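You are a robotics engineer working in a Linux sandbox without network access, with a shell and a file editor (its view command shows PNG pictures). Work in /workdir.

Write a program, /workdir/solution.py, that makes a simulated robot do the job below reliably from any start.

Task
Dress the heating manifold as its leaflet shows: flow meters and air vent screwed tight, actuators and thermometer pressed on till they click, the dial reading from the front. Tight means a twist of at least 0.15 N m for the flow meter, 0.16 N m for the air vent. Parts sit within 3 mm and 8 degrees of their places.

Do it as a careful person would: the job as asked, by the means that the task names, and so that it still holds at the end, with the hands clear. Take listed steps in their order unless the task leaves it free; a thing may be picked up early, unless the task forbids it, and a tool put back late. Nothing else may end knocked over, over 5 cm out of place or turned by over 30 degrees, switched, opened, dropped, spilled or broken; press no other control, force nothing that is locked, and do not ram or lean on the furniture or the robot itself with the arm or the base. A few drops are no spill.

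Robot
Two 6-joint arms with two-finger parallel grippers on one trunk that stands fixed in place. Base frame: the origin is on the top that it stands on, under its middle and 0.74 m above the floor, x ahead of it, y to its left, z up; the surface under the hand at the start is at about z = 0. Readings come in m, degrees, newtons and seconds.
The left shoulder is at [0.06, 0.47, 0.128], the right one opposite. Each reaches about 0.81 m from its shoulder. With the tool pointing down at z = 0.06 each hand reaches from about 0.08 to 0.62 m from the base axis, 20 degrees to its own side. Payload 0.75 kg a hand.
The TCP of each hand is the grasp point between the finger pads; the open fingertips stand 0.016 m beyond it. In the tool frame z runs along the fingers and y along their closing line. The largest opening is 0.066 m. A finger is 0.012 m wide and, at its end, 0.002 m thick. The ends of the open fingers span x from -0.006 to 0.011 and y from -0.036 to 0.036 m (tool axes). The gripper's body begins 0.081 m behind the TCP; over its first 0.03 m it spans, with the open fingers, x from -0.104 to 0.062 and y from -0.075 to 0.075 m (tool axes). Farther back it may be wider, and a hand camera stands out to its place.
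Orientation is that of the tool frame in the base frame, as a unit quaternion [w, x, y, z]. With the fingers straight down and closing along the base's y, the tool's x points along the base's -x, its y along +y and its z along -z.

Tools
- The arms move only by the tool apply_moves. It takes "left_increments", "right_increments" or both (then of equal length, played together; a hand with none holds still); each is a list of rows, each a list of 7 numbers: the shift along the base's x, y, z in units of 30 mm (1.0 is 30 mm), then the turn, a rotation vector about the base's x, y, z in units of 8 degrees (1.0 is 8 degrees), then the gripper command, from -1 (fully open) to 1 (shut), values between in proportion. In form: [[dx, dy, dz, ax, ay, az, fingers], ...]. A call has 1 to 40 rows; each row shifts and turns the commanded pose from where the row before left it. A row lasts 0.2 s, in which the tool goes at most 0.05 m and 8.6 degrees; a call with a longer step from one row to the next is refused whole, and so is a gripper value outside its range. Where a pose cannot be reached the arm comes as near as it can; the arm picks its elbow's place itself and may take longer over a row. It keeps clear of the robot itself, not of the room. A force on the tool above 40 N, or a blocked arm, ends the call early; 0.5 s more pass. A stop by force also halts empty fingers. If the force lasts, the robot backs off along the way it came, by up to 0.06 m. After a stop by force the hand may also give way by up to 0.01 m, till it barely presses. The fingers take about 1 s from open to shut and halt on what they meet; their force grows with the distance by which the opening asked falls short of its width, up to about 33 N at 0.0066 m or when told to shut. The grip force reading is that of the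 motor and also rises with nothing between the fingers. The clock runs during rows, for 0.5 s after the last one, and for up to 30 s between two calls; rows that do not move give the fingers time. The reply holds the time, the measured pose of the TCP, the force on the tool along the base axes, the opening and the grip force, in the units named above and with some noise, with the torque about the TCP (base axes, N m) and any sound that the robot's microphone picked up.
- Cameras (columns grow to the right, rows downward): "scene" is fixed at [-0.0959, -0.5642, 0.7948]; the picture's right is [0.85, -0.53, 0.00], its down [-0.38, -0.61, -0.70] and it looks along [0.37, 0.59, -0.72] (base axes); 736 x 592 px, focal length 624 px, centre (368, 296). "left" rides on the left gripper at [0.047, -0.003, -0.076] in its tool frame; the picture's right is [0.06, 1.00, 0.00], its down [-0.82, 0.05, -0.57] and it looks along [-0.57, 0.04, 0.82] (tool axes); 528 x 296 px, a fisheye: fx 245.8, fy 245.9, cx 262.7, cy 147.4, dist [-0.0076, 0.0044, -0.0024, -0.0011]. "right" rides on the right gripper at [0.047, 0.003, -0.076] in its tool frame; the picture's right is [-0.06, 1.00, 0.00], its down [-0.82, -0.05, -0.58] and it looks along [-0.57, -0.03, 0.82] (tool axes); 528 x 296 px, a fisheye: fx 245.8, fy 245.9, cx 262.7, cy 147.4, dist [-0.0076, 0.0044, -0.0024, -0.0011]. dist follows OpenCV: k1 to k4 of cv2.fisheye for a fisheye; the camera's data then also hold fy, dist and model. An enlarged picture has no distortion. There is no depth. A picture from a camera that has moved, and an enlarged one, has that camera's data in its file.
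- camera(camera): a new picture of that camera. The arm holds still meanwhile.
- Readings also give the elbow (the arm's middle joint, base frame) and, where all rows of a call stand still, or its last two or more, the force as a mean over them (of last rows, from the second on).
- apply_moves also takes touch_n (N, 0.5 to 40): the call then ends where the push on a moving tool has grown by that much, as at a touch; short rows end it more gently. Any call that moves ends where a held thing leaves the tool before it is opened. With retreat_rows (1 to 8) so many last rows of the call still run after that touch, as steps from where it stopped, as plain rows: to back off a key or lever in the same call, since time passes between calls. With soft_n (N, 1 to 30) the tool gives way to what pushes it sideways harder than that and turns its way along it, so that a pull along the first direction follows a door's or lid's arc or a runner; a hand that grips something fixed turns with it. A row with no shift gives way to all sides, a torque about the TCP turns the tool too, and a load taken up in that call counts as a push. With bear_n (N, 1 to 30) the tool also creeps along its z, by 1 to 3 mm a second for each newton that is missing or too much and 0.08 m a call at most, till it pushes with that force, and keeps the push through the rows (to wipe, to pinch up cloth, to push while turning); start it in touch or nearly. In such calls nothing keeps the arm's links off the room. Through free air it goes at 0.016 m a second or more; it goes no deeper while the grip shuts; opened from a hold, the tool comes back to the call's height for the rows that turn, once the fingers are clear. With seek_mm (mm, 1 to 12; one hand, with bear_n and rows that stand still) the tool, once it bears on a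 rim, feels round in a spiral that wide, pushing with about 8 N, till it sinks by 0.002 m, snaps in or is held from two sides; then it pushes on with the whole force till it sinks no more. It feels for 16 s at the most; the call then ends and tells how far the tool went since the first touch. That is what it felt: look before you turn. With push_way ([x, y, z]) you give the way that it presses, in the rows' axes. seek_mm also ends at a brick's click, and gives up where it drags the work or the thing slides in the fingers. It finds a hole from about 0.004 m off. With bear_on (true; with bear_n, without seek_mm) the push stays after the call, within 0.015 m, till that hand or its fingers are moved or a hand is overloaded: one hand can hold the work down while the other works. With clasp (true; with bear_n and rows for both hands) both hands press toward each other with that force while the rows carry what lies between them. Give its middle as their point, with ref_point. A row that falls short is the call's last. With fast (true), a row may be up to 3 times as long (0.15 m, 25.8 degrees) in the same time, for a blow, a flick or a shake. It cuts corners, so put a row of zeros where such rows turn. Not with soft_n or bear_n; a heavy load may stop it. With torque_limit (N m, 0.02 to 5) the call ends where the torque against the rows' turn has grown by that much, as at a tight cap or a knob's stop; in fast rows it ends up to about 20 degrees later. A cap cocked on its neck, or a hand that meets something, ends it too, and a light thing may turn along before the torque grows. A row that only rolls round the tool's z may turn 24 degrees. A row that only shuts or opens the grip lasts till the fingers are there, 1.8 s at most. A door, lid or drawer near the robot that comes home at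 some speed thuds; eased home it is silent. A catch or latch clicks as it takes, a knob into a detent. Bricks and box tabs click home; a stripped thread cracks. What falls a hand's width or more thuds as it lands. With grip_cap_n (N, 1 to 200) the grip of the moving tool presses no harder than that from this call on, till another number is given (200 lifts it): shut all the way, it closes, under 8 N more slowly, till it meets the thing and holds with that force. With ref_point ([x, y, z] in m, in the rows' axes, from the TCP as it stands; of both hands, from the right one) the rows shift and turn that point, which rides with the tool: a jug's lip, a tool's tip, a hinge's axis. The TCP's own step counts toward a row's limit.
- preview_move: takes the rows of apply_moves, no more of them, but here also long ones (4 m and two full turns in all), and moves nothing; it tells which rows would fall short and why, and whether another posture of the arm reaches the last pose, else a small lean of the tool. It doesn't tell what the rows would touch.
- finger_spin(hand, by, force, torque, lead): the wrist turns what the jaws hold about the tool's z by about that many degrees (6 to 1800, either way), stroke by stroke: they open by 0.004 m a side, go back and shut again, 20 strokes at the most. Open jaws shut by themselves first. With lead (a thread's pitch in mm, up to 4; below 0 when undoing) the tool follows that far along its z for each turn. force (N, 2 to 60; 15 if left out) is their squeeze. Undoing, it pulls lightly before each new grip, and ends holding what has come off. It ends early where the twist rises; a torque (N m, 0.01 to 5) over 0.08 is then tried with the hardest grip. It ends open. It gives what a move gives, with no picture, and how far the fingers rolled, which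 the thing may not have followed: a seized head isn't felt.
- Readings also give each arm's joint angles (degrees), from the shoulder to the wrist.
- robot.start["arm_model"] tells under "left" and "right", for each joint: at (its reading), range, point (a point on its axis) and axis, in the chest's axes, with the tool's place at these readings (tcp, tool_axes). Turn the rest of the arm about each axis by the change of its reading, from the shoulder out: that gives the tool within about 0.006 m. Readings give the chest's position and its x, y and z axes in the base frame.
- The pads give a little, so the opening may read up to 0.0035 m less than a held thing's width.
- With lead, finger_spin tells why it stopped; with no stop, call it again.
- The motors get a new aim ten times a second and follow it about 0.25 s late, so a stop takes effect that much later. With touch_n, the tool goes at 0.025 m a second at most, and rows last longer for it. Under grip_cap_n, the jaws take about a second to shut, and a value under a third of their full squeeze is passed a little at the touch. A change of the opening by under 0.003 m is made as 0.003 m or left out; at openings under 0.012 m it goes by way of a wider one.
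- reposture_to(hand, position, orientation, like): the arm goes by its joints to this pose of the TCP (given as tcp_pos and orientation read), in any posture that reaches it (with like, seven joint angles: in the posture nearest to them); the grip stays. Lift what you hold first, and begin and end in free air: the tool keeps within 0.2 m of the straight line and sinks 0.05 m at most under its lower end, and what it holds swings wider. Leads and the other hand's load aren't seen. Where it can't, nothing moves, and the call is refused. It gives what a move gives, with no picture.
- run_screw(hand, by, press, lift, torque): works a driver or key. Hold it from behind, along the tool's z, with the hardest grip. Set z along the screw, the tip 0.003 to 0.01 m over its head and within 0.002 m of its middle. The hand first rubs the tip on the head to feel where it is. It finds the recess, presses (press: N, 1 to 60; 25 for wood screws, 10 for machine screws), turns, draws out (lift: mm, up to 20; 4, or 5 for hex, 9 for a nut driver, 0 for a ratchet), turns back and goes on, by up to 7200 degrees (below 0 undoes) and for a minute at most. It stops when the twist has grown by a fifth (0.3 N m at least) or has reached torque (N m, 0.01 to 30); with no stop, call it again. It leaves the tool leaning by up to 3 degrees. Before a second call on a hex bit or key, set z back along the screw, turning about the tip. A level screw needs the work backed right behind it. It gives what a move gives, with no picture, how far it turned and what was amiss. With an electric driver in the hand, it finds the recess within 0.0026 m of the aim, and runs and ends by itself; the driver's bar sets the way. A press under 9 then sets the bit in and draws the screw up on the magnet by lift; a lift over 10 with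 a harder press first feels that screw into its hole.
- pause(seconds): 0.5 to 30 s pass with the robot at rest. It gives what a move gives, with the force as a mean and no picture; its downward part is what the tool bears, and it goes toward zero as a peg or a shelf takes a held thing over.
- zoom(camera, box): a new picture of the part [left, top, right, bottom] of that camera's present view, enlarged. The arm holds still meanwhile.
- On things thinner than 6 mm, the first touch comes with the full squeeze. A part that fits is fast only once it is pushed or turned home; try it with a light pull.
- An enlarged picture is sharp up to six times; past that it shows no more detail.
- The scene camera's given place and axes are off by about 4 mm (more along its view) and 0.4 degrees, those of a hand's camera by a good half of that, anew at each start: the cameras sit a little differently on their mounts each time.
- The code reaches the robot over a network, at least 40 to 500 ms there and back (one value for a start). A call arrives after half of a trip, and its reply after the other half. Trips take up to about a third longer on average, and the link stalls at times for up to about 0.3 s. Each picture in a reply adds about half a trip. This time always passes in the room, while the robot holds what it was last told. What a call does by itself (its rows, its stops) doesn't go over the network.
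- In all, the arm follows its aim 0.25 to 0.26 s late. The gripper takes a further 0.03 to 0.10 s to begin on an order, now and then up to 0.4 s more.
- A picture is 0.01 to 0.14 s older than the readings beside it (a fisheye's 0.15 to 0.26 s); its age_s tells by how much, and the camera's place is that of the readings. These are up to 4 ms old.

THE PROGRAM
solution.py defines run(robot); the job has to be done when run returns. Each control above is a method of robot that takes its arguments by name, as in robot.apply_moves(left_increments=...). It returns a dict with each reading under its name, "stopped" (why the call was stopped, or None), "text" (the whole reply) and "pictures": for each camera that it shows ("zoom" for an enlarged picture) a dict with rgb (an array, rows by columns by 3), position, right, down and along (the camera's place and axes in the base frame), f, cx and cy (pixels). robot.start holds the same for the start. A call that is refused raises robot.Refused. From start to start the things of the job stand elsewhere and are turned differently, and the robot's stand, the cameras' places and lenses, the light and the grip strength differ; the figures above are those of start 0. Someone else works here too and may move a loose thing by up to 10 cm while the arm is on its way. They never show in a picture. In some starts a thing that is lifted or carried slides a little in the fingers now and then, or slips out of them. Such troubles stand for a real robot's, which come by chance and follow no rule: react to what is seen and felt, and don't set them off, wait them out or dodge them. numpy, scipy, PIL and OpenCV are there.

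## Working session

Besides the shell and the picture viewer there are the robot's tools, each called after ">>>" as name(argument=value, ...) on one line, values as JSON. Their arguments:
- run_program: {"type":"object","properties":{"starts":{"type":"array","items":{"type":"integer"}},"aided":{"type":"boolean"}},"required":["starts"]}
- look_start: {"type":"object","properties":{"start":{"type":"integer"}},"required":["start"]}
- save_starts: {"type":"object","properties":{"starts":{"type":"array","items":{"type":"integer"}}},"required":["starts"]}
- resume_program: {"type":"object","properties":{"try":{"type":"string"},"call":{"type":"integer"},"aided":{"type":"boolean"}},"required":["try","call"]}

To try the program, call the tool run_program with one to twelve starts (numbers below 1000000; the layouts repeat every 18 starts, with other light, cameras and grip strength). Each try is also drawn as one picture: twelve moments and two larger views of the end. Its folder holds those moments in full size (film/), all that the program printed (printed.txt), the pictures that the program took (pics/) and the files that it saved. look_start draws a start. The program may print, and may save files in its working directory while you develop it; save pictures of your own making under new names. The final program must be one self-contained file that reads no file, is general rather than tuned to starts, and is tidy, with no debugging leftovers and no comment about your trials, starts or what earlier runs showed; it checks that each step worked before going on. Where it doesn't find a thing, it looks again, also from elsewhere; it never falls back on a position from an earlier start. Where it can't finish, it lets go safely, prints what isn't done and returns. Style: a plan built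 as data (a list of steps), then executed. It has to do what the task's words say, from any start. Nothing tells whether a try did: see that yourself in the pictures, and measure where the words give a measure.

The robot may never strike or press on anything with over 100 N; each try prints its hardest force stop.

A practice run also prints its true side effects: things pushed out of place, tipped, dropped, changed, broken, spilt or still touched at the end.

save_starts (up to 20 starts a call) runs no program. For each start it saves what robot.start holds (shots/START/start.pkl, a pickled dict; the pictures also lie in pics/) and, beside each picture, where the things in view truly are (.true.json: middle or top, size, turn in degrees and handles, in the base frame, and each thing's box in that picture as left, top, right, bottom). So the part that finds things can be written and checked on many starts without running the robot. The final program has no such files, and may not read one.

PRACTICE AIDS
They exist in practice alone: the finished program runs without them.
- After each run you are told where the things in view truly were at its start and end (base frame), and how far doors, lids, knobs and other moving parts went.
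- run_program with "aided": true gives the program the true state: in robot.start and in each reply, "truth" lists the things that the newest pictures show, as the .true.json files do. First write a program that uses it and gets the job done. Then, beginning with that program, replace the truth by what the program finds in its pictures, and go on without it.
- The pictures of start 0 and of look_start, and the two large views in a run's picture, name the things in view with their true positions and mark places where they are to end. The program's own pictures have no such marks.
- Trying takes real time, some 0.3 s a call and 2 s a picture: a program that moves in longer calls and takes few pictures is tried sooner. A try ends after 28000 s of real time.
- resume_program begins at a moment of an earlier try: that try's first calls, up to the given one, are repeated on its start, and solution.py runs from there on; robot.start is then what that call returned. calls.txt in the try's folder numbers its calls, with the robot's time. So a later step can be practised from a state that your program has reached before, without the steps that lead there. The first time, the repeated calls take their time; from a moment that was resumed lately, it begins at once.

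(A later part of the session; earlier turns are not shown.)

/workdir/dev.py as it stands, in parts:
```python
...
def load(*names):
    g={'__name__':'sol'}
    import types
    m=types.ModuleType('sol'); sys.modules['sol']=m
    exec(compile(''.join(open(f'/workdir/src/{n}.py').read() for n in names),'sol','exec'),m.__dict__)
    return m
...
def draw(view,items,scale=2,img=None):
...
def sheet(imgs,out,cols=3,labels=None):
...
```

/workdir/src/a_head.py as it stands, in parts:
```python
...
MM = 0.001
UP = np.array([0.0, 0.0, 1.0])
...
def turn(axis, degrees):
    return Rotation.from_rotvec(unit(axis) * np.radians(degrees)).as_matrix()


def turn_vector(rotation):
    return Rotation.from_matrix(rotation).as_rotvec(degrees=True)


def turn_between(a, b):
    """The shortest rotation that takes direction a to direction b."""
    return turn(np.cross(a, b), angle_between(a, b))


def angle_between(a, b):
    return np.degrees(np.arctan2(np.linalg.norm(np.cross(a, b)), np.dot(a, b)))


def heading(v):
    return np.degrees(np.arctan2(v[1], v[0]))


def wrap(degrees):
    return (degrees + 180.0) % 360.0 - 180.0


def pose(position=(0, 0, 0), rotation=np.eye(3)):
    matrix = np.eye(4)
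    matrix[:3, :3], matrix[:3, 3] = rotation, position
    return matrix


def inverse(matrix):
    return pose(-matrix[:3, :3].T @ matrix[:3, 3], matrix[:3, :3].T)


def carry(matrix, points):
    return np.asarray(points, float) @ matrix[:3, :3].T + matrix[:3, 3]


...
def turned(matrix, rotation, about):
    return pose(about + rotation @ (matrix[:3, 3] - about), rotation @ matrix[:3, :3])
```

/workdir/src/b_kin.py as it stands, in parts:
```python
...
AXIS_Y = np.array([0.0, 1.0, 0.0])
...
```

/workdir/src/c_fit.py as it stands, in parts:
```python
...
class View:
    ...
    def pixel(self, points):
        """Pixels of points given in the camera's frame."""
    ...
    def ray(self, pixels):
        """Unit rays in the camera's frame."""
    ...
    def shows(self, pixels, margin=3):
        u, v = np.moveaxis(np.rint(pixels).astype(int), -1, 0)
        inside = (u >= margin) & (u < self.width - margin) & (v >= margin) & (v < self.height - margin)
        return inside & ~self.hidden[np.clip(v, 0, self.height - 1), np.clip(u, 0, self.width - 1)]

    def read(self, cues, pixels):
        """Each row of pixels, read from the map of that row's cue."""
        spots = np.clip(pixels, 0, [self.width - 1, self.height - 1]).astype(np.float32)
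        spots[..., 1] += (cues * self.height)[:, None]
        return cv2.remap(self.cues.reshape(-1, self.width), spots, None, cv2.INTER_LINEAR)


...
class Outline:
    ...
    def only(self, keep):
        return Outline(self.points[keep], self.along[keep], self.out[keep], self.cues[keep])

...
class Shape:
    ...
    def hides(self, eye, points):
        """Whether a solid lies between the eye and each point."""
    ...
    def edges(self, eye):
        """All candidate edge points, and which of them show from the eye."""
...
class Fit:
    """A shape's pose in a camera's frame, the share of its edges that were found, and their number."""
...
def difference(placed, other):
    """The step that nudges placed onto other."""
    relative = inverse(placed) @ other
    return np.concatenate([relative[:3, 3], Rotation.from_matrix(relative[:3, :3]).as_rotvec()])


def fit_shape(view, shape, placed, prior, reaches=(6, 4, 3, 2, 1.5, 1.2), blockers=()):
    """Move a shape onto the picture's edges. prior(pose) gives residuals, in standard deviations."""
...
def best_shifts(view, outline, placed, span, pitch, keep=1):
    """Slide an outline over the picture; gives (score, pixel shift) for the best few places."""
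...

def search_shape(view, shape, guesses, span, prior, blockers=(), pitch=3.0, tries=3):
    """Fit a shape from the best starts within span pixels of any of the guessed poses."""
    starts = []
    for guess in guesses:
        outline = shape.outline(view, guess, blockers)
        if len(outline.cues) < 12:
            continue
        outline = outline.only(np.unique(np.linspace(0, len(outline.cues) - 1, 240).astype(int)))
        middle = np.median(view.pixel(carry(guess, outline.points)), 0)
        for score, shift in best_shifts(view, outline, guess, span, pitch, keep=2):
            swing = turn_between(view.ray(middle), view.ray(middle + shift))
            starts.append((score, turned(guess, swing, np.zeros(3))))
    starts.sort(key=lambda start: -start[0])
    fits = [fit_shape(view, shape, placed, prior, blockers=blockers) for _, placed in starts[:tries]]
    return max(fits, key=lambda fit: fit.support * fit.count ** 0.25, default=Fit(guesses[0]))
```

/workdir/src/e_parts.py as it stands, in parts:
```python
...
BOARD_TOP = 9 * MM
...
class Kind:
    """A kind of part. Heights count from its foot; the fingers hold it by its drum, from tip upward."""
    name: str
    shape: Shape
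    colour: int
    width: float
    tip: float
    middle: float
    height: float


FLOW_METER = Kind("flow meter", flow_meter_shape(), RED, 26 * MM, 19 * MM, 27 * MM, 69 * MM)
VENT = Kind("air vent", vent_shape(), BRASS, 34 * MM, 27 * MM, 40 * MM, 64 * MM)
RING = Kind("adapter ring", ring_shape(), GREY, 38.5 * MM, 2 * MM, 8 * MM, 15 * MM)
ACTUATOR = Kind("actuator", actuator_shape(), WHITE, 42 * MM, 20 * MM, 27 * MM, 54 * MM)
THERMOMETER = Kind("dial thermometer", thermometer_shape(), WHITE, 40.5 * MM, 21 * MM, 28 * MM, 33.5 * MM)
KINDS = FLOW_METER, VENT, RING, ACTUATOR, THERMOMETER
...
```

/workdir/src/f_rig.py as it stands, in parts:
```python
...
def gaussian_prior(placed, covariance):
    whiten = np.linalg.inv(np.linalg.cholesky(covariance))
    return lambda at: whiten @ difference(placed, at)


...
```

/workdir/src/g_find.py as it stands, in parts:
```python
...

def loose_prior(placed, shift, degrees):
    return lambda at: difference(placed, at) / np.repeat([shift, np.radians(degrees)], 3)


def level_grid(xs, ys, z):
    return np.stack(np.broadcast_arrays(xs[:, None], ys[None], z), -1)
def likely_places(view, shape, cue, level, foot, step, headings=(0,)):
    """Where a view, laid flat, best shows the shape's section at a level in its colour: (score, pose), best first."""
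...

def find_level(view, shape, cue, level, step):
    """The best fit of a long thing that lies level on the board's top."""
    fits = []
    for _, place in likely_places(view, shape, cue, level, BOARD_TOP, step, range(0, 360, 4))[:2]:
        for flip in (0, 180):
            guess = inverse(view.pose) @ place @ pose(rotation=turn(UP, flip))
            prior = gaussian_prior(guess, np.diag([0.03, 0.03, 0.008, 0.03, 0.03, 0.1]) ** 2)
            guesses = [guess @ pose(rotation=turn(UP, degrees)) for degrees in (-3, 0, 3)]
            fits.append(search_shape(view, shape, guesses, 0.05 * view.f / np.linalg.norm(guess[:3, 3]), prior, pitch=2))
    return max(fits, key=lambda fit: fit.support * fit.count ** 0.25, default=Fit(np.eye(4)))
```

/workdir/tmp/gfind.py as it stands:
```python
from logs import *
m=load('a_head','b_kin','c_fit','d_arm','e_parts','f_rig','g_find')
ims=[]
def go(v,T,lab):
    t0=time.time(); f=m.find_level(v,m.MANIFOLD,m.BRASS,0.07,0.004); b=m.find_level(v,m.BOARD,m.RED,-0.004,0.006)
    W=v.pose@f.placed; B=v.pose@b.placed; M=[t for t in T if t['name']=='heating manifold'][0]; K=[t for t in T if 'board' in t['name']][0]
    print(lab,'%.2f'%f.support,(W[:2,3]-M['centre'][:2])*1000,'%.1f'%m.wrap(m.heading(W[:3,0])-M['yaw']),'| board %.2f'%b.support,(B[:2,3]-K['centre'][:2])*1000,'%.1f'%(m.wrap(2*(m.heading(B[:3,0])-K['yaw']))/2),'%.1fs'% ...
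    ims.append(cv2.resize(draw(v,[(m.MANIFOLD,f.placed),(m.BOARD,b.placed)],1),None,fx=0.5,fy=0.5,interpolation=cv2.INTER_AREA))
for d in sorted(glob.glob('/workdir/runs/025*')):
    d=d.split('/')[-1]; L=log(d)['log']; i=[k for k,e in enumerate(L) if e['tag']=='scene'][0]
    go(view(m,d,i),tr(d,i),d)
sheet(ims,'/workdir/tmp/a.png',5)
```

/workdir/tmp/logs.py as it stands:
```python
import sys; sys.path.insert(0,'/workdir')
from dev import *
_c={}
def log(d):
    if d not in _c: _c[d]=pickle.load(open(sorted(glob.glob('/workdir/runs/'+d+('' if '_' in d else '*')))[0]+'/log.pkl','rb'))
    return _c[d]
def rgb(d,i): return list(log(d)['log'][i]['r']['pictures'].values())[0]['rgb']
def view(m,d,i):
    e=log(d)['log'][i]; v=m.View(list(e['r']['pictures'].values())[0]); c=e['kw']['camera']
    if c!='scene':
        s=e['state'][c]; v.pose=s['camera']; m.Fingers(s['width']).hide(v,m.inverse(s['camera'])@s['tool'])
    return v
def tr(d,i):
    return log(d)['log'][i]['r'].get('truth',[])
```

View /workdir/tmp/a.png

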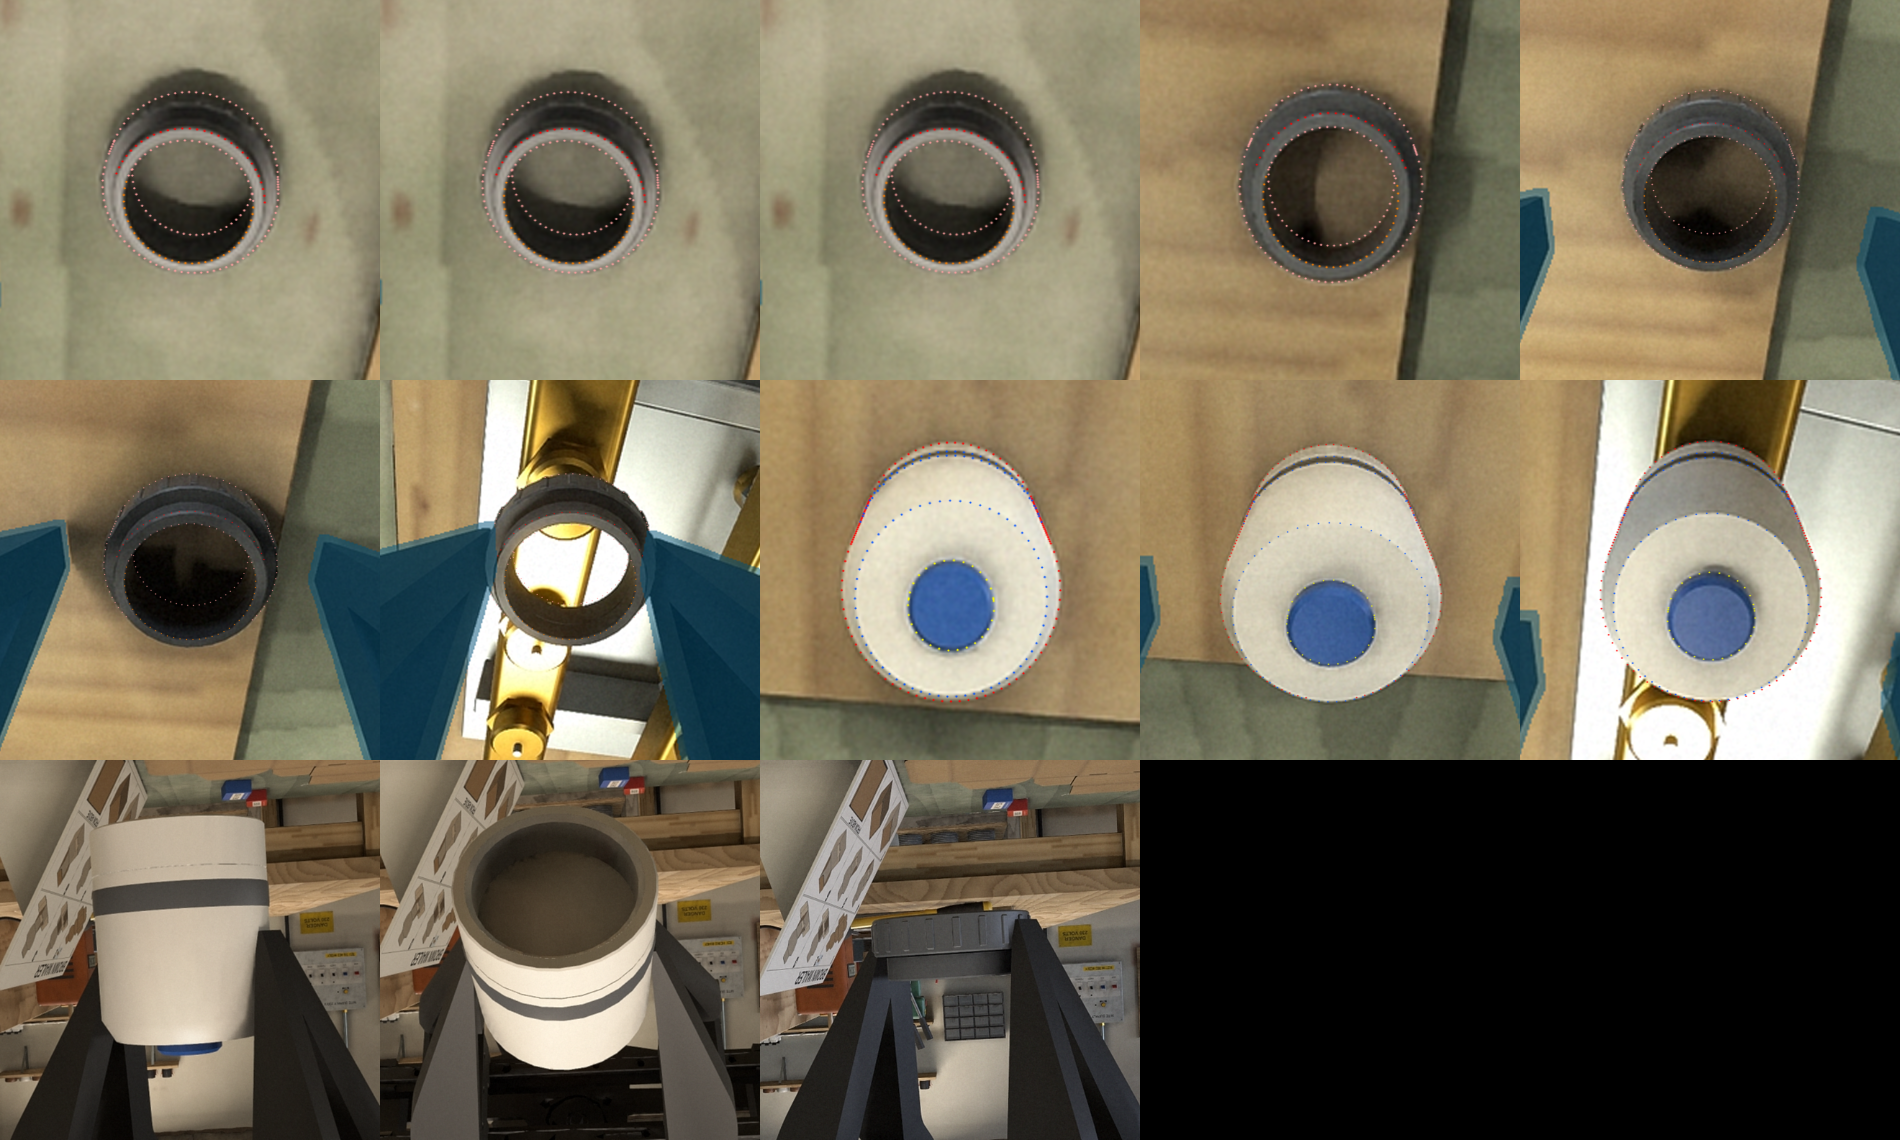

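```bash
cd /workdir/tmp && sed -i "s/go(view(m,d,i),tr(d,i),d)/go(view(m,d,i),log(d)['start']['truth'],d)/" gfind.py && python3 gfind.py
```

```text
025_start0 0.88 [-1.4  14.03] -0.1 | board 0.62 [ 1.59 15.5 ] 0.6 4.5s
025_start1 0.84 [ 3.08 -0.93] 0.1 | board 0.78 [7.87 6.11] 0.2 3.7s
025_start13 0.39 [-11.1  -65.69] -1.0 | board 0.73 [1.21 1.36] 0.0 3.7s
025_start14 0.52 [ 21.81 -22.8 ] -0.5 | board 0.76 [ 24.63 -27.19] -0.4 3.7s
025_start16 0.89 [-3.43  8.98] -0.1 | board 0.69 [-2.73 10.26] 0.2 4.1s
025_start17 0.81 [-8.85 -5.75] 0.2 | board 0.78 [-6.11 -1.07] -0.1 3.9s
025_start3 0.86 [ 1.05 -7.48] -0.4 | board 0.58 [ 0.32 -7.42] -0.2 3.8s
025_start4 0.81 [ 4.96 -0.86] 0.0 | board 0.77 [9.78 3.85] 0.0 3.9s
025_start7 0.82 [ 0.07 -2.87] -0.9 | board 0.81 [5.56 2.05] -0.2 3.8s
025_start9 0.89 [ 6.61 -0.76] -0.5 | board 0.66 [6.97 0.23] -0.4 4.3s
```

```bash
cd /workdir && python3 - <<'E'
s=open('src/g_find.py').read()
s=s.replace("np.diag([0.03, 0.03, 0.008, 0.03, 0.03, 0.1])","np.diag([0.03, 0.03, 0.015, 0.06, 0.06, 0.1])")
open('src/g_find.py','w').write(s)
E
cat > tmp/gfind2.py <<'E'
from logs import *
m=load('a_head','b_kin','c_fit','d_arm','e_parts','f_rig','g_find')
for d in sorted(glob.glob('/workdir/runs/025*')):
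    d=d.split('/')[-1]; L=log(d)['log']; I=[k for k,e in enumerate(L) if e['tag']=='cal' and e['call']=='zoom']
    M=[t for t in log(d)['start']['truth'] if t['name']=='heating manifold'][0]; print(d,end=' ')
    for i in (I[1],I[5]):
        v=view(m,d,i); f=m.find_level(v,m.MANIFOLD,m.BRASS,0.07,0.004); W=v.pose@f.placed
        print('| %.2f'%f.support,f.count,(W[:2,3]-M['centre'][:2])*1000,'%.1f'%m.wrap(m.heading(W[:3,0])-M['yaw']),end='')
    print()
E
cd tmp; python3 gfind2.py
```

```text
025_start0 | 0.42 989 [2.45 3.16] 4.0| 0.87 943 [ 0.12 -1.7 ] -2.1
025_start1 | 0.55 1023 [-5.7   4.99] 0.4| 0.83 1026 [-3.05  8.29] -0.4
025_start13 | 0.85 918 [ -8.28 -21.89] -2.8| 0.90 966 [20.56  4.45] -2.1
025_start14 | 0.72 1011 [-9.35 -9.74] -5.5| 0.87 1020 [ 3.42 13.66] 2.8
025_start16 | 0.89 957 [ 8.08 12.3 ] -1.3| 0.86 971 [-2.45 14.54] 2.2
025_start17 | 0.58 1031 [ 12.02 -55.2 ] 2.8| 0.88 967 [16.06 -6.39] -1.0
025_start3 | 0.85 958 [-12.75  -9.83] 0.3| 0.86 1017 [-0.83 -3.54] 4.8
025_start4 | 0.58 1029 [  2.59 -66.97] -0.6| 0.47 1055 [ -6.79 -20.74] -2.4
025_start7 | 0.39 1007 [ -6.05 -65.39] 7.2| 0.47 1070 [ -4.37 -16.89] -2.7
025_start9 | 0.54 880 [-71.44  -4.82] 0.5| 0.89 947 [-7.51  8.3 ] -1.8
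```

```bash
cd /workdir && python3 - <<'E'
s=open('src/g_find.py').read()
a=s.index("def find_level"); 
s=s[:a]+'''def find_level(view, shape, cue, level, step):
    """The best fit of a long thing that lies level on the board's top."""
    fits = []
    for _, place in likely_places(view, shape, cue, level, BOARD_TOP, step, range(0, 360, 4))[:2]:
        for flip in (0, 180):
            guess = inverse(view.pose) @ place @ pose(rotation=turn(UP, flip))
            prior = gaussian_prior(guess, np.diag([0.05, 0.03, 0.015, 0.06, 0.06, 0.1]) ** 2)
            guesses = [guess @ pose((along, 0, 0), turn(UP, degrees))
                       for along in (-0.06, -0.03, 0, 0.03, 0.06) for degrees in (-3, 0, 3)]
            span = 0.02 * view.f / np.linalg.norm(guess[:3, 3])
            fit = search_shape(view, shape, guesses, span, prior, pitch=2, tries=8)
            fits.append(fit_shape(view, shape, fit.placed, prior, reaches=(8, 8, 6, 4, 3, 2, 1.5, 1.2)))
    return max(fits, key=lambda fit: fit.support * fit.count ** 0.25, default=Fit(np.eye(4)))


'''
open('src/g_find.py','w').write(s)
E
cd tmp; time python3 gfind2.py; python3 gfind.py
```

```text
025_start0 | 0.65 989 [-2.01  1.41] 4.3| 0.87 939 [ 0.15 -1.68] -2.1
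025_start1 | 0.88 1026 [-7.68  4.28] -0.1| 0.83 1026 [-3.05  8.28] -0.4
025_start13 | 0.85 918 [ -8.28 -21.89] -2.8| 0.90 966 [20.57  4.46] -2.1
025_start14 | 0.84 1011 [-9.44 -8.76] -5.6| 0.87 1020 [ 3.42 13.65] 2.8
025_start16 | 0.89 957 [ 8.08 12.33] -1.3| 0.87 972 [-2.46 14.51] 2.2
025_start17 | 0.86 1016 [8.98 5.36] 2.9| 0.88 968 [16.06 -6.4 ] -1.0
025_start3 | 0.85 958 [-12.76  -9.86] 0.3| 0.86 1017 [-0.86 -3.56] 4.8
025_start4 | 0.85 1010 [ 4.22 -6.52] -0.4| 0.81 1037 [-7.87 -7.88] -2.5
025_start7 | 0.89 988 [ 8.55 -3.27] 2.6| 0.86 1052 [ -2.98 -10.66] -2.6
025_start9 | 0.89 910 [-13.1    4.95] 0.0| 0.89 948 [-7.51  8.31] -1.8
025_start0 0.88 [-1.37 14.12] -0.1 | board 0.63 [ 2.38 15.96] 0.7 8.9s
025_start1 0.84 [ 3.03 -1.03] 0.1 | board 0.78 [9.15 8.21] 0.3 9.4s
025_start13 0.39 [ -5.49 -76.15] -1.0 | board 0.73 [ 4.11 -3.85] -0.0 9.2s
025_start14 0.55 [ 19.85 -18.15] -0.5 | board 0.77 [ 24.32 -26.56] -0.4 9.3s
025_start16 0.89 [-3.43  8.97] -0.1 | board 0.69 [-2.7  10.28] 0.2 9.0s
025_start17 0.80 [-7.39 -3.9 ] 0.3 | board 0.80 [-1.69  3.35] 0.1 9.1s
025_start3 0.86 [ 2.69 -5.73] -0.5 | board 0.64 [ 7.57 -2.39] -0.1 8.6s
025_start4 0.81 [ 5.33 -0.36] 0.1 | board 0.77 [11.05  5.39] 0.1 8.6s
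025_start7 0.83 [-0.16 -3.14] -0.9 | board 0.81 [6.32 2.81] -0.2 9.0s
025_start9 0.89 [ 6.68 -0.64] -0.6 | board 0.66 [7.35 0.96] -0.3 8.7s
real	2m11.294s
user	2m10.219s
sys	0m0.679s
```

```bash
cd /workdir && cat >> src/g_find.py <<'E'
@dataclass(eq=False)
class Part:
    """A part, its foot's pose, and the share of its edges that the picture showed."""
    kind: Kind
    pose: np.ndarray
    support: float = 1.0

    @property
    def middle(self):
        return carry(self.pose, UP * self.kind.middle)

    @property
    def tilt(self):
        return angle_between(self.pose[:3, 2], UP)


def resting(kind, xy, tilt=0, toward=0):
    """The pose of a part on the board with its middle over xy and its top tilted toward a heading."""
    rotation = turn(UP, toward) @ turn(AXIS_Y, tilt)
    rise = np.interp(tilt, [0, 90, 180], [kind.middle, kind.width / 2, kind.height - kind.middle])
    return pose([*xy[:2], BOARD_TOP + rise], rotation) @ pose(-UP * kind.middle)


def fit_part(view, kind, guesses, span, blockers=(), doubt=(10 * MM, 20)):
    """The part as it best fits the view within span of any guessed pose; blockers are (shape, pose) pairs."""
    eye, middle = inverse(view.pose), pose(UP * kind.middle)
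    blockers = [(shape, eye @ where) for shape, where in blockers]
    pixels = span * view.f / np.linalg.norm((eye @ guesses[0] @ middle)[:3, 3])
    starts = best_starts(view, kind.shape, [eye @ guess for guess in guesses], pixels, blockers, max(1.5, pixels / 10))
    best = Part(kind, guesses[0], 0.0)
    for start in starts[:4]:
        prior = loose_prior(start @ middle, *doubt)
        fit = fit_shape(view, kind.shape, start, lambda at: prior(at @ middle), (4, 3, 2, 1.5, 1.2), blockers)
        support = fit.support * min(1, fit.count / (0.6 * kind.shape.edges(inverse(fit.placed)[:3, 3])[1].sum()))
        best = max(best, Part(kind, view.pose @ fit.placed, support), key=lambda part: part.support)
    return best


def any_pose(kind, xy):
    """Guesses for all the ways in which a part may rest."""
    lean = 20 if kind is RING else 90
    return [resting(kind, xy), resting(kind, xy, 180), *(resting(kind, xy, lean, way) for way in range(0, 360, 30))]


def detect(view, kind, blockers):
    """Fit the kind wherever the view shows a patch of its colour and size."""
    places = [(s, place) for s, place in likely_places(view, kind.shape, kind.colour, kind.middle, BOARD_TOP, 2 * MM) if s > 0.15]
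    eye = view.pose[:3, 3]
    for shape, where in blockers:
        places = [(s, place) for s, place in places
                  if not shape.hides(carry(inverse(where), eye), carry(inverse(where) @ place, [UP * kind.middle]))[0]]
    return [(s, fit_part(view, kind, any_pose(kind, place[:2, 3]), 12 * MM, blockers)) for s, place in places[:6]]


E
python3 - <<'E'
s=open('/workdir/src/c_fit.py').read()
a=s.index("def search_shape")
s=s[:a]+'''def best_starts(view, shape, guesses, span, blockers, pitch):
    """The guessed poses, each swung by up to span pixels to where it matches well; best first."""
    starts = []
    for guess in guesses:
        outline = shape.outline(view, guess, blockers)
        if len(outline.cues) < 12:
            continue
        outline = outline.only(np.unique(np.linspace(0, len(outline.cues) - 1, 240).astype(int)))
        middle = np.median(view.pixel(carry(guess, outline.points)), 0)
        for score, shift in best_shifts(view, outline, guess, span, pitch, keep=2):
            swing = turn_between(view.ray(middle), view.ray(middle + shift))
            starts.append((score, turned(guess, swing, np.zeros(3))))
    return [placed for _, placed in sorted(starts, key=lambda start: -start[0])]


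def search_shape(view, shape, guesses, span, prior, blockers=(), pitch=3.0, tries=3):
    """The best fit of a shape within span pixels of any of the guessed poses."""
    starts = best_starts(view, shape, guesses, span, blockers, pitch)[:tries]
    fits = [fit_shape(view, shape, placed, prior, blockers=blockers) for placed in starts]
    return max(fits, key=lambda fit: fit.support * fit.count ** 0.25, default=Fit(guesses[0]))


'''
open('/workdir/src/c_fit.py','w').write(s)
E
cat > tmp/det.py <<'E'
from logs import *
from multiprocessing import Pool
cv2.setNumThreads(1)
m=load('a_head','b_kin','c_fit','d_arm','e_parts','f_rig','g_find')
def one(d):
    d=d.split('/')[-1]; L=log(d)['log']; out=[]
    for i,e in enumerate(L):
        if e['tag']=='survey' and e['call']=='zoom':
            v=view(m,d,i); T=log(d)['start']['truth']+tr(d,i)
            for k,kind in enumerate(m.KINDS):
                t0=time.time()
                for s,p in m.detect(v,kind,[(m.MANIFOLD,e['manifold'])]):
                    c=m.carry(p.pose,[0,0,kind.height/2]); t=min([t for t in T if t['name']==kind.name],key=lambda t:np.linalg.norm(c-t['centre']))
                    out.append(dict(d=d,i=i,k=k,s=s,sup=p.support,err=(c-t['centre'])*1000,tilt=p.tilt,ttilt=t['tilt'],pose=p.pose,true=tuple(t['centre'])))
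    return out
if __name__=='__main__':
    t0=time.time(); R=sum(Pool(2).map(one,sorted(glob.glob('/workdir/runs/025*'))),[]); pickle.dump(R,open('det.pkl','wb')); print(time.time()-t0,len(R))
E
cat > tmp/det2.py <<'E'
from logs import *
R=pickle.load(open('det.pkl','rb'))
for k in range(5):
    P=[r for r in R if r['k']==k and np.linalg.norm(r['err'][:2])<15]; N=[r for r in R if r['k']==k and np.linalg.norm(r['err'][:2])>=15]
    best={}
    for r in P:
        key=(r['d'],r['true'])
        if key not in best or r['sup']>best[key]['sup']: best[key]=r
    B=list(best.values())
    print('kind',k,'found',len(B),'best sup',np.sort([r['sup'] for r in B])[:8],'chart',np.sort([r['s'] for r in B])[:4])
    print('   false',len(N),[(r['d'][9:],r['i'],round(r['sup'],2),round(float(r['s']),2)) for r in sorted(N,key=lambda r:-r['sup'])[:6]])
    G=[r for r in P if r['sup']>0.6]; E=np.array([r['err'] for r in G]); print('   err mean',E.mean(0),'sd',E.std(0),'tilt bad',[(r['d'][9:],r['i'],round(r['sup'],2),int(r['tilt']),r['ttilt']) for r in G if abs(r['tilt']-r['ttilt'])>6],'of',len(G))
E
cd tmp; OMP_NUM_THREADS=1 OPENBLAS_NUM_THREADS=1 python3 det.py && python3 det2.py
```

```text
156.39426016807556 1476
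kind 0 found 30 best sup [0.92 0.93 0.93 0.93 0.93 0.94 0.94 0.94] chart [0.53 0.56 0.59 0.6 ]
   false 99 [('16', 28, 0.75, 0.55), ('13', 28, 0.7, 0.41), ('1', 28, np.float64(0.7), 0.43), ('0', 28, 0.67, 0.3), ('4', 28, 0.66, 0.48), ('7', 30, 0.65, 0.19)]
   err mean [-0.46 -0.08 -3.34] sd [2.66 2.99 4.92] tilt bad [('0', 28, 0.83, 16, 0), ('0', 30, 0.93, 22, 0), ('0', 35, 0.92, 10, 0), ('0', 37, 0.97, 175, 0), ('1', 30, 0.95, 8, 0), ('1', 30, 0.82, 116, 0), ('1', 30, 0.77, 7, 0), ('1', 37, 0.88, 176, 0), ('13', 28, 0.88, 104, 0), ('13', 30, 0.9, 21, 0), ('13', 30, 0.91, 7, 0), ('13', 35, 0.93, 11, 0), ('13', 37, 0.96, 175, 0), ('14', 30, 0.89, 20, 0), ('14', 30, 0.7, 23, 0), ('16', 28, 0.85, 166, 0), ('16', 30, 0.93, 22, 0), ('16', 35, 0.92, 11, 0), ('16', 37, 0.94, 174, 0), ('17', 28, 0.73, 174, 0), ('17', 28, np.float64(0.68), 79, 0), ('17', 30, 0.94, 22, 0), ('17', 35, 0.94, 10, 0), ('17', 35, 0.79, 176, 0), ('3', 28, np.float64(0.71), 14, 0), ('3', 30, 0.77, 23, 0), ('3', 35, 0.93, 11, 0), ('4', 30, 0.92, 7, 0), ('4', 30, 0.92, 21, 0), ('4', 37, 0.95, 174, 0), ('7', 30, 0.93, 21, 0), ('7', 30, 0.94, 7, 0), ('7', 35, 0.93, 11, 0), ('9', 28, np.float64(0.75), 158, 0), ('9', 30, 0.85, 171, 0), ('9', 35, 0.91, 7, 0), ('9', 37, 0.96, 175, 0)] of 96
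kind 1 found 10 best sup [0.97 0.97 0.98 0.98 0.98 0.98 0.99 0.99] chart [0.42 0.5  0.5  0.51]
   false 160 [('13', 28, 0.92, 0.31), ('7', 28, 0.91, 0.38), ('16', 28, 0.85, 0.42), ('0', 28, 0.84, 0.34), ('14', 28, 0.84, 0.34), ('4', 28, 0.82, 0.33)]
   err mean [0.38 1.35 6.3 ] sd [2.77 5.32 5.69] tilt bad [('0', 28, 0.92, 164, 0), ('0', 30, 0.95, 170, 0), ('0', 35, 0.99, 179, 0), ('0', 37, 0.97, 176, 0), ('1', 28, 0.88, 162, 0), ('1', 35, 1.0, 179, 0), ('1', 37, 0.93, 176, 0), ('13', 28, 0.88, 163, 0), ('13', 30, 0.96, 169, 0), ('13', 35, 0.97, 179, 0), ('13', 37, 0.97, 177, 0), ('14', 28, 0.68, 111, 0), ('14', 30, 0.94, 173, 0), ('14', 35, 0.99, 178, 0), ('14', 37, 0.93, 177, 0), ('16', 28, 0.83, 163, 0), ('16', 35, 0.99, 178, 0), ('16', 37, 0.96, 176, 0), ('17', 28, 0.8, 166, 0), ('17', 30, 0.93, 172, 0), ('17', 35, 0.96, 179, 0), ('17', 37, 0.98, 176, 0), ('3', 28, 0.89, 162, 0), ('3', 30, 0.96, 169, 0), ('3', 35, 0.98, 178, 0), ('3', 37, 0.98, 176, 0), ('4', 28, 0.8, 162, 0), ('4', 30, 0.91, 173, 0), ('4', 35, 0.98, 179, 0), ('4', 37, 0.95, 176, 0), ('7', 30, 0.9, 170, 0), ('7', 35, 0.97, 179, 0), ('7', 37, 0.97, 176, 0), ('9', 28, 0.9, 173, 0), ('9', 28, 0.98, 81, 0), ('9', 30, 0.95, 168, 0), ('9', 35, 0.97, 179, 0), ('9', 37, 0.95, 176, 0)] of 41
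kind 2 found 29 best sup [0.62 0.65 0.71 0.72 0.73 0.78 0.78 0.8 ] chart [0.73 0.75 0.81 0.87]
   false 302 [('7', 35, 0.86, 0.55), ('0', 35, 0.75, 0.73), ('1', 28, np.float64(0.72), 0.59), ('13', 32, 0.72, 0.57), ('3', 28, 0.71, 0.7), ('13', 30, np.float64(0.7), 0.65)]
   err mean [-0.11  0.19 -0.3 ] sd [1.66 1.69 2.16] tilt bad [('1', 28, 0.86, 171, 0), ('1', 28, 0.83, 165, 0), ('14', 28, 0.91, 160, 0), ('16', 28, 0.78, 163, 0), ('16', 28, 0.8, 173, 0), ('16', 30, 0.91, 170, 0), ('3', 26, np.float64(0.86), 174, 0), ('3', 28, 0.8, 168, 0), ('3', 30, 0.94, 165, 0), ('4', 28, 0.86, 174, 0), ('4', 28, 0.87, 166, 0), ('7', 28, 0.88, 162, 0)] of 55
kind 3 found 30 best sup [0.75 0.78 0.78 0.79 0.8  0.8  0.81 0.83] chart [0.75 0.78 0.82 0.96]
   false 293 [('7', 35, 0.9, 0.66), ('0', 35, 0.81, 1.67), ('13', 35, 0.8, 1.71), ('1', 37, 0.76, 1.51), ('3', 35, 0.76, 1.34), ('14', 35, 0.76, 1.71)]
   err mean [ 0.28  0.38 -1.46] sd [1.97 2.28 3.53] tilt bad [('0', 35, np.float64(0.85), 9, 0), ('7', 30, 0.73, 168, 0), ('9', 26, np.float64(0.64), 146, 0)] of 61
kind 4 found 10 best sup [0.97 0.99 1.   1.   1.   1.   1.   1.  ] chart [1.35 1.59 1.69 1.71]
   false 340 [('16', 32, 1.0, 1.59), ('9', 32, 0.95, 1.56), ('9', 30, 0.88, 1.98), ('17', 26, 0.88, 0.83), ('13', 26, 0.86, 1.11), ('0', 30, 0.84, 1.07)]
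   err mean [-1.07  1.72  0.78] sd [4.36 3.41 6.14] tilt bad [('0', 35, 1.0, 12, 0), ('0', 37, 0.91, 165, 0), ('1', 35, 1.0, 166, 0), ('1', 37, 1.0, 165, 0), ('13', 35, 1.0, 12, 0), ('13', 37, 0.88, 164, 0), ('14', 35, 1.0, 11, 0), ('14', 37, 0.95, 165, 0), ('16', 35, 0.97, 125, 4), ('16', 37, 0.86, 163, 4), ('17', 35, 1.0, 176, 2), ('17', 37, 0.96, 159, 2), ('3', 35, 1.0, 172, 0), ('3', 37, 0.93, 164, 0), ('4', 35, 1.0, 169, 0), ('4', 37, 0.85, 162, 0), ('7', 35, 0.99, 119, 3), ('7', 37, 0.92, 168, 3), ('9', 35, 1.0, 13, 0), ('9', 37, 0.99, 167, 0)] of 20
```

```bash
cd /workdir && python3 - <<'E'
s=open('/workdir/src/c_fit.py').read()
s=s.replace('''    """The guessed poses, each swung by up to span pixels to where it matches well; best first."""''','''    """(guess, start) pairs, best first: each guessed pose swung by up to span pixels to where it matches well."""''')
s=s.replace("starts.append((score, turned(guess, swing, np.zeros(3))))","starts.append((score, guess, turned(guess, swing, np.zeros(3))))")
s=s.replace("return [placed for _, placed in sorted(starts, key=lambda start: -start[0])]","return [start[1:] for start in sorted(starts, key=lambda start: -start[0])]")
s=s.replace("blockers=blockers) for placed in starts]","blockers=blockers) for _, placed in starts]")
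open('/workdir/src/c_fit.py','w').write(s)
s=open('/workdir/src/g_find.py').read()
a=s.index("@dataclass(eq=False)\nclass Part")
s=s[:a].replace('''def loose_prior(placed, shift, degrees):
    return lambda at: difference(placed, at) / np.repeat([shift, np.radians(degrees)], 3)


''','')+'''@dataclass(eq=False)
class Part:
    """A part, its foot's pose, the share of its edges that the picture showed, and their length less the rest's."""
    kind: Kind
    pose: np.ndarray
    support: float = 1.0
    evidence: float = 0.0

    @property
    def middle(self):
        return carry(self.pose, UP * self.kind.middle)

    @property
    def tilt(self):
        return angle_between(self.pose[:3, 2], UP)


def resting(kind, xy, tilt=0, toward=0):
    """The pose of a part on the board with its middle over xy and its top tilted toward a heading."""
    rotation = turn(UP, toward) @ turn(AXIS_Y, tilt)
    rise = np.interp(tilt, [0, 90, 180], [kind.middle, kind.width / 2, kind.height - kind.middle])
    return pose([*xy[:2], BOARD_TOP + rise], rotation) @ pose(-UP * kind.middle)


def any_pose(kind, xy):
    """Guesses for all the ways in which a part may rest."""
    return [resting(kind, xy), resting(kind, xy, 180), *(resting(kind, xy, kind.lean, way) for way in range(0, 360, 30))]


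def fit_part(view, kind, guesses, span, blockers, doubt, axes=np.eye(3)):
    """The part as it best fits the view within span of a guessed pose.

    doubt: how far it may lie from the guess along (mm) and about (degrees) the axes. blockers: (shape, pose) pairs.
    """
    eye, middle, axes = inverse(view.pose), UP * kind.middle, view.pose[:3, :3].T @ axes
    blockers = [(shape, eye @ where) for shape, where in blockers]
    pixels = span * view.f / np.linalg.norm(carry(eye @ guesses[0], middle))
    groups = {}
    for guess, start in best_starts(view, kind.shape, [eye @ g for g in guesses], pixels, blockers, max(1.5, pixels / 10)):
        groups.setdefault(round(angle_between(guess[:3, 2], eye[:3, 2]) / 10), []).append((guess, start))
    best = Part(kind, guesses[0], 0.0, -np.inf)
    for guess, start in (pair for group in groups.values() for pair in group[:1 + len(group) // 8]):
        def prior(at):
            return np.concatenate([(carry(at, middle) - carry(guess, middle)) @ axes / MM,
                                   turn_vector(at[:3, :3] @ guess[:3, :3].T) @ axes]) / doubt

        fit = fit_shape(view, kind.shape, start, prior, (4, 3, 2, 1.5, 1.2), blockers)
        whole = kind.shape.edges(inverse(fit.placed)[:3, 3])[1].sum()
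        evidence = (fit.count * (2 * fit.support - 1) * kind.shape.spacing - 3 * np.sum(prior(fit.placed) ** 2))
        if evidence > best.evidence:
            best = Part(kind, view.pose @ fit.placed, fit.support * min(1, fit.count / (0.6 * whole)), evidence)
    return best


def fit_resting(view, kind, guesses, span, blockers):
    tilt = 8 if kind is RING else 2
    return fit_part(view, kind, guesses, span, blockers, (20, 20, 6, tilt, tilt, 20))


def detect(view, blockers):
    """All loose parts in a view: each kind is fitted wherever a patch of its colour and size shows."""
    parts, eye = [], view.pose[:3, 3]
    for kind in KINDS:
        places = [(score, place) for score, place in likely_places(view, kind.shape, kind.colour, kind.middle, BOARD_TOP, 2 * MM)
                  if score > 0.3 and not any(
                      shape.hides(carry(inverse(where), eye), carry(inverse(where) @ place, [UP * kind.middle]))[0]
                      for shape, where in blockers)]
        for score, place in places[:6]:
            part = fit_resting(view, kind, any_pose(kind, place[:2, 3]), 12 * MM, blockers); part.s = score
            parts.append(part)
    found = []
    for part in sorted(parts, key=lambda part: -part.evidence):
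        if part.support > 0.55 and all(np.linalg.norm(part.middle - other.middle) > 0.03 for other in found):
            found.append(part)
    return found


'''
open('/workdir/src/g_find.py','w').write(s)
s=open('/workdir/src/e_parts.py').read()
s=s.replace("    height: float\n","    height: float\n    lean: float\n").replace("69 * MM)","69 * MM, 90)").replace("64 * MM)","64 * MM, 90)").replace("15 * MM)","15 * MM, 20)").replace("54 * MM)","54 * MM, 90)").replace("33.5 * MM)","33.5 * MM, 52)")
open('/workdir/src/e_parts.py','w').write(s)
s=open('/workdir/tmp/det.py').read()
s=s.replace('''            for k,kind in enumerate(m.KINDS):
                t0=time.time()
                for s,p in m.detect(v,kind,[(m.MANIFOLD,e['manifold'])]):
''','''            if 1:
                for p in m.detect(v,[(m.MANIFOLD,e['manifold'])]):
                    kind=p.kind; k=m.KINDS.index(kind); s=p.s
''').replace("sup=p.support,","sup=float(p.support),ev=float(p.evidence),")
open('/workdir/tmp/det.py','w').write(s)
s=open('/workdir/tmp/det2.py').read()
s=s.replace("'chart',","'ev',np.sort([r['ev'] for r in B])[:4].round(),'chart',").replace("round(float(r['s']),2))","int(r['ev']),round(float(r['s']),2))").replace(">6],",">6][:8],")
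open('/workdir/tmp/det2.py','w').write(s)
E
cd tmp; export OMP_NUM_THREADS=1 OPENBLAS_NUM_THREADS=1; python3 det.py && python3 det2.py
```

```text
169.9716317653656 343
kind 0 found 30 best sup [0.9  0.91 0.92 0.92 0.93 0.93 0.94 0.94] ev [155. 161. 161. 163.] chart [0.53 0.56 0.6  0.61]
   false 3 [('16', 30, 0.89, 148, 0.66), ('16', 28, 0.8, 102, 0.61), ('17', 28, 0.66, 69, 0.45)]
   err mean [ 1.12 -1.86 -4.11] sd [2.16 3.83 1.99] tilt bad [] of 91
kind 1 found 10 best sup [0.89 0.91 0.92 0.92 0.94 0.95 0.95 0.95] ev [212. 222. 231. 231.] chart [0.5  0.5  0.51 0.52]
   false 8 [('7', 28, 0.97, 162, 0.38), ('1', 28, 0.95, 184, 0.32), ('13', 28, 0.89, 207, 0.31), ('4', 28, 0.87, 170, 0.33), ('16', 28, 0.85, 183, 0.42), ('0', 28, 0.82, 164, 0.34)]
   err mean [ 0.58 -1.44 -4.42] sd [2.3  5.57 2.68] tilt bad [('1', 37, 0.86, 179, 0), ('13', 37, 0.93, 179, 0), ('16', 37, 0.86, 179, 0), ('4', 37, 0.88, 179, 0), ('9', 37, 0.9, 178, 0)] of 32
kind 2 found 29 best sup [0.62 0.64 0.7  0.7  0.73 0.77 0.79 0.79] ev [ 67.  85. 100. 115.] chart [0.73 0.75 0.81 0.87]
   false 13 [('1', 28, 0.74, 68, 0.59), ('16', 30, 0.68, 57, 0.62), ('0', 35, 0.67, 57, 0.76), ('7', 30, 0.66, 48, 0.58), ('13', 32, 0.66, 40, 0.57), ('7', 35, 0.66, 63, 0.77)]
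   err mean [-0.09  0.12  0.17] sd [1.64 1.63 1.6 ] tilt bad [('16', 28, 0.8, 173, 0), ('3', 26, 0.84, 174, 0), ('4', 28, 0.85, 174, 0)] of 55
kind 3 found 30 best sup [0.76 0.77 0.78 0.79 0.79 0.8  0.8  0.8 ] ev [246. 252. 260. 278.] chart [0.75 0.78 0.96 0.99]
   false 12 [('9', 37, 0.74, 117, 1.63), ('1', 37, 0.71, 115, 1.51), ('14', 32, 0.68, 115, 0.64), ('17', 32, 0.61, 96, 1.01), ('4', 30, 0.6, 52, 0.94), ('9', 37, 0.6, 93, 0.35)]
   err mean [ 0.44  0.61 -1.49] sd [1.97 2.67 3.08] tilt bad [] of 59
kind 4 found 10 best sup [0.82 0.83 0.83 0.83 0.83 0.83 0.84 0.85] ev [175. 176. 177. 178.] chart [1.35 1.59 1.69 1.71]
   false 48 [('0', 35, 0.86, 99, 1.08), ('0', 28, 0.85, 102, 1.58), ('17', 28, 0.85, 81, 1.25), ('3', 26, 0.83, 112, 0.74), ('14', 28, 0.83, 79, 1.23), ('1', 28, 0.8, 71, 1.24)]
   err mean [ 2.19  1.03 -4.17] sd [4.73 3.12 2.62] tilt bad [('0', 35, 0.83, 49, 0), ('13', 35, 0.83, 49, 0), ('3', 35, 0.83, 50, 0), ('3', 37, 0.71, 52, 0), ('9', 35, 0.83, 50, 0)] of 17
```

```bash
cd /workdir/tmp && cat > det3.py <<'E'
from logs import *
m=load('a_head','b_kin','c_fit','d_arm','e_parts','f_rig','g_find')
R=pickle.load(open('det.pkl','rb'))
def crop(r,S=180):
    v=view(m,r['d'],r['i']); kind=m.KINDS[r['k']]; P=m.inverse(v.pose)@r['pose']; mid=m.carry(P,[0,0,kind.middle])
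    rad=0.05*v.f/np.linalg.norm(mid); sc=S/2/rad; c=v.pixel(mid)*sc
    return cv2.getRectSubPix(draw(v,[],sc) if sys.argv[2:] else draw(v,[(kind.shape,P)],sc),(S,S),tuple(map(float,c)))
bad=lambda r:np.linalg.norm(r['err'][:2])>=15
flip=lambda r:not bad(r) and abs(r['tilt']-r['ttilt'])>6
if __name__=='__main__':
    S=[]
    for k in range(5):
        S+=sorted([r for r in R if r['k']==k and bad(r)],key=lambda r:-r['ev'])[:(3,6,5,4,8)[k]]+[r for r in R if r['k']==k and flip(r)][:2]
    S+=sorted([r for r in R if r['k']==2 and not bad(r)],key=lambda r:r['ev'])[:8]
    sheet([crop(r) for r in S],'a.png',10,[f"{r['d'][9:]}/{r['i']} k{r['k']} {r['ev']:.0f} t{r['tilt']:.0f}" for r in S])
E
python3 det3.py x
```

```text
(no output)
```

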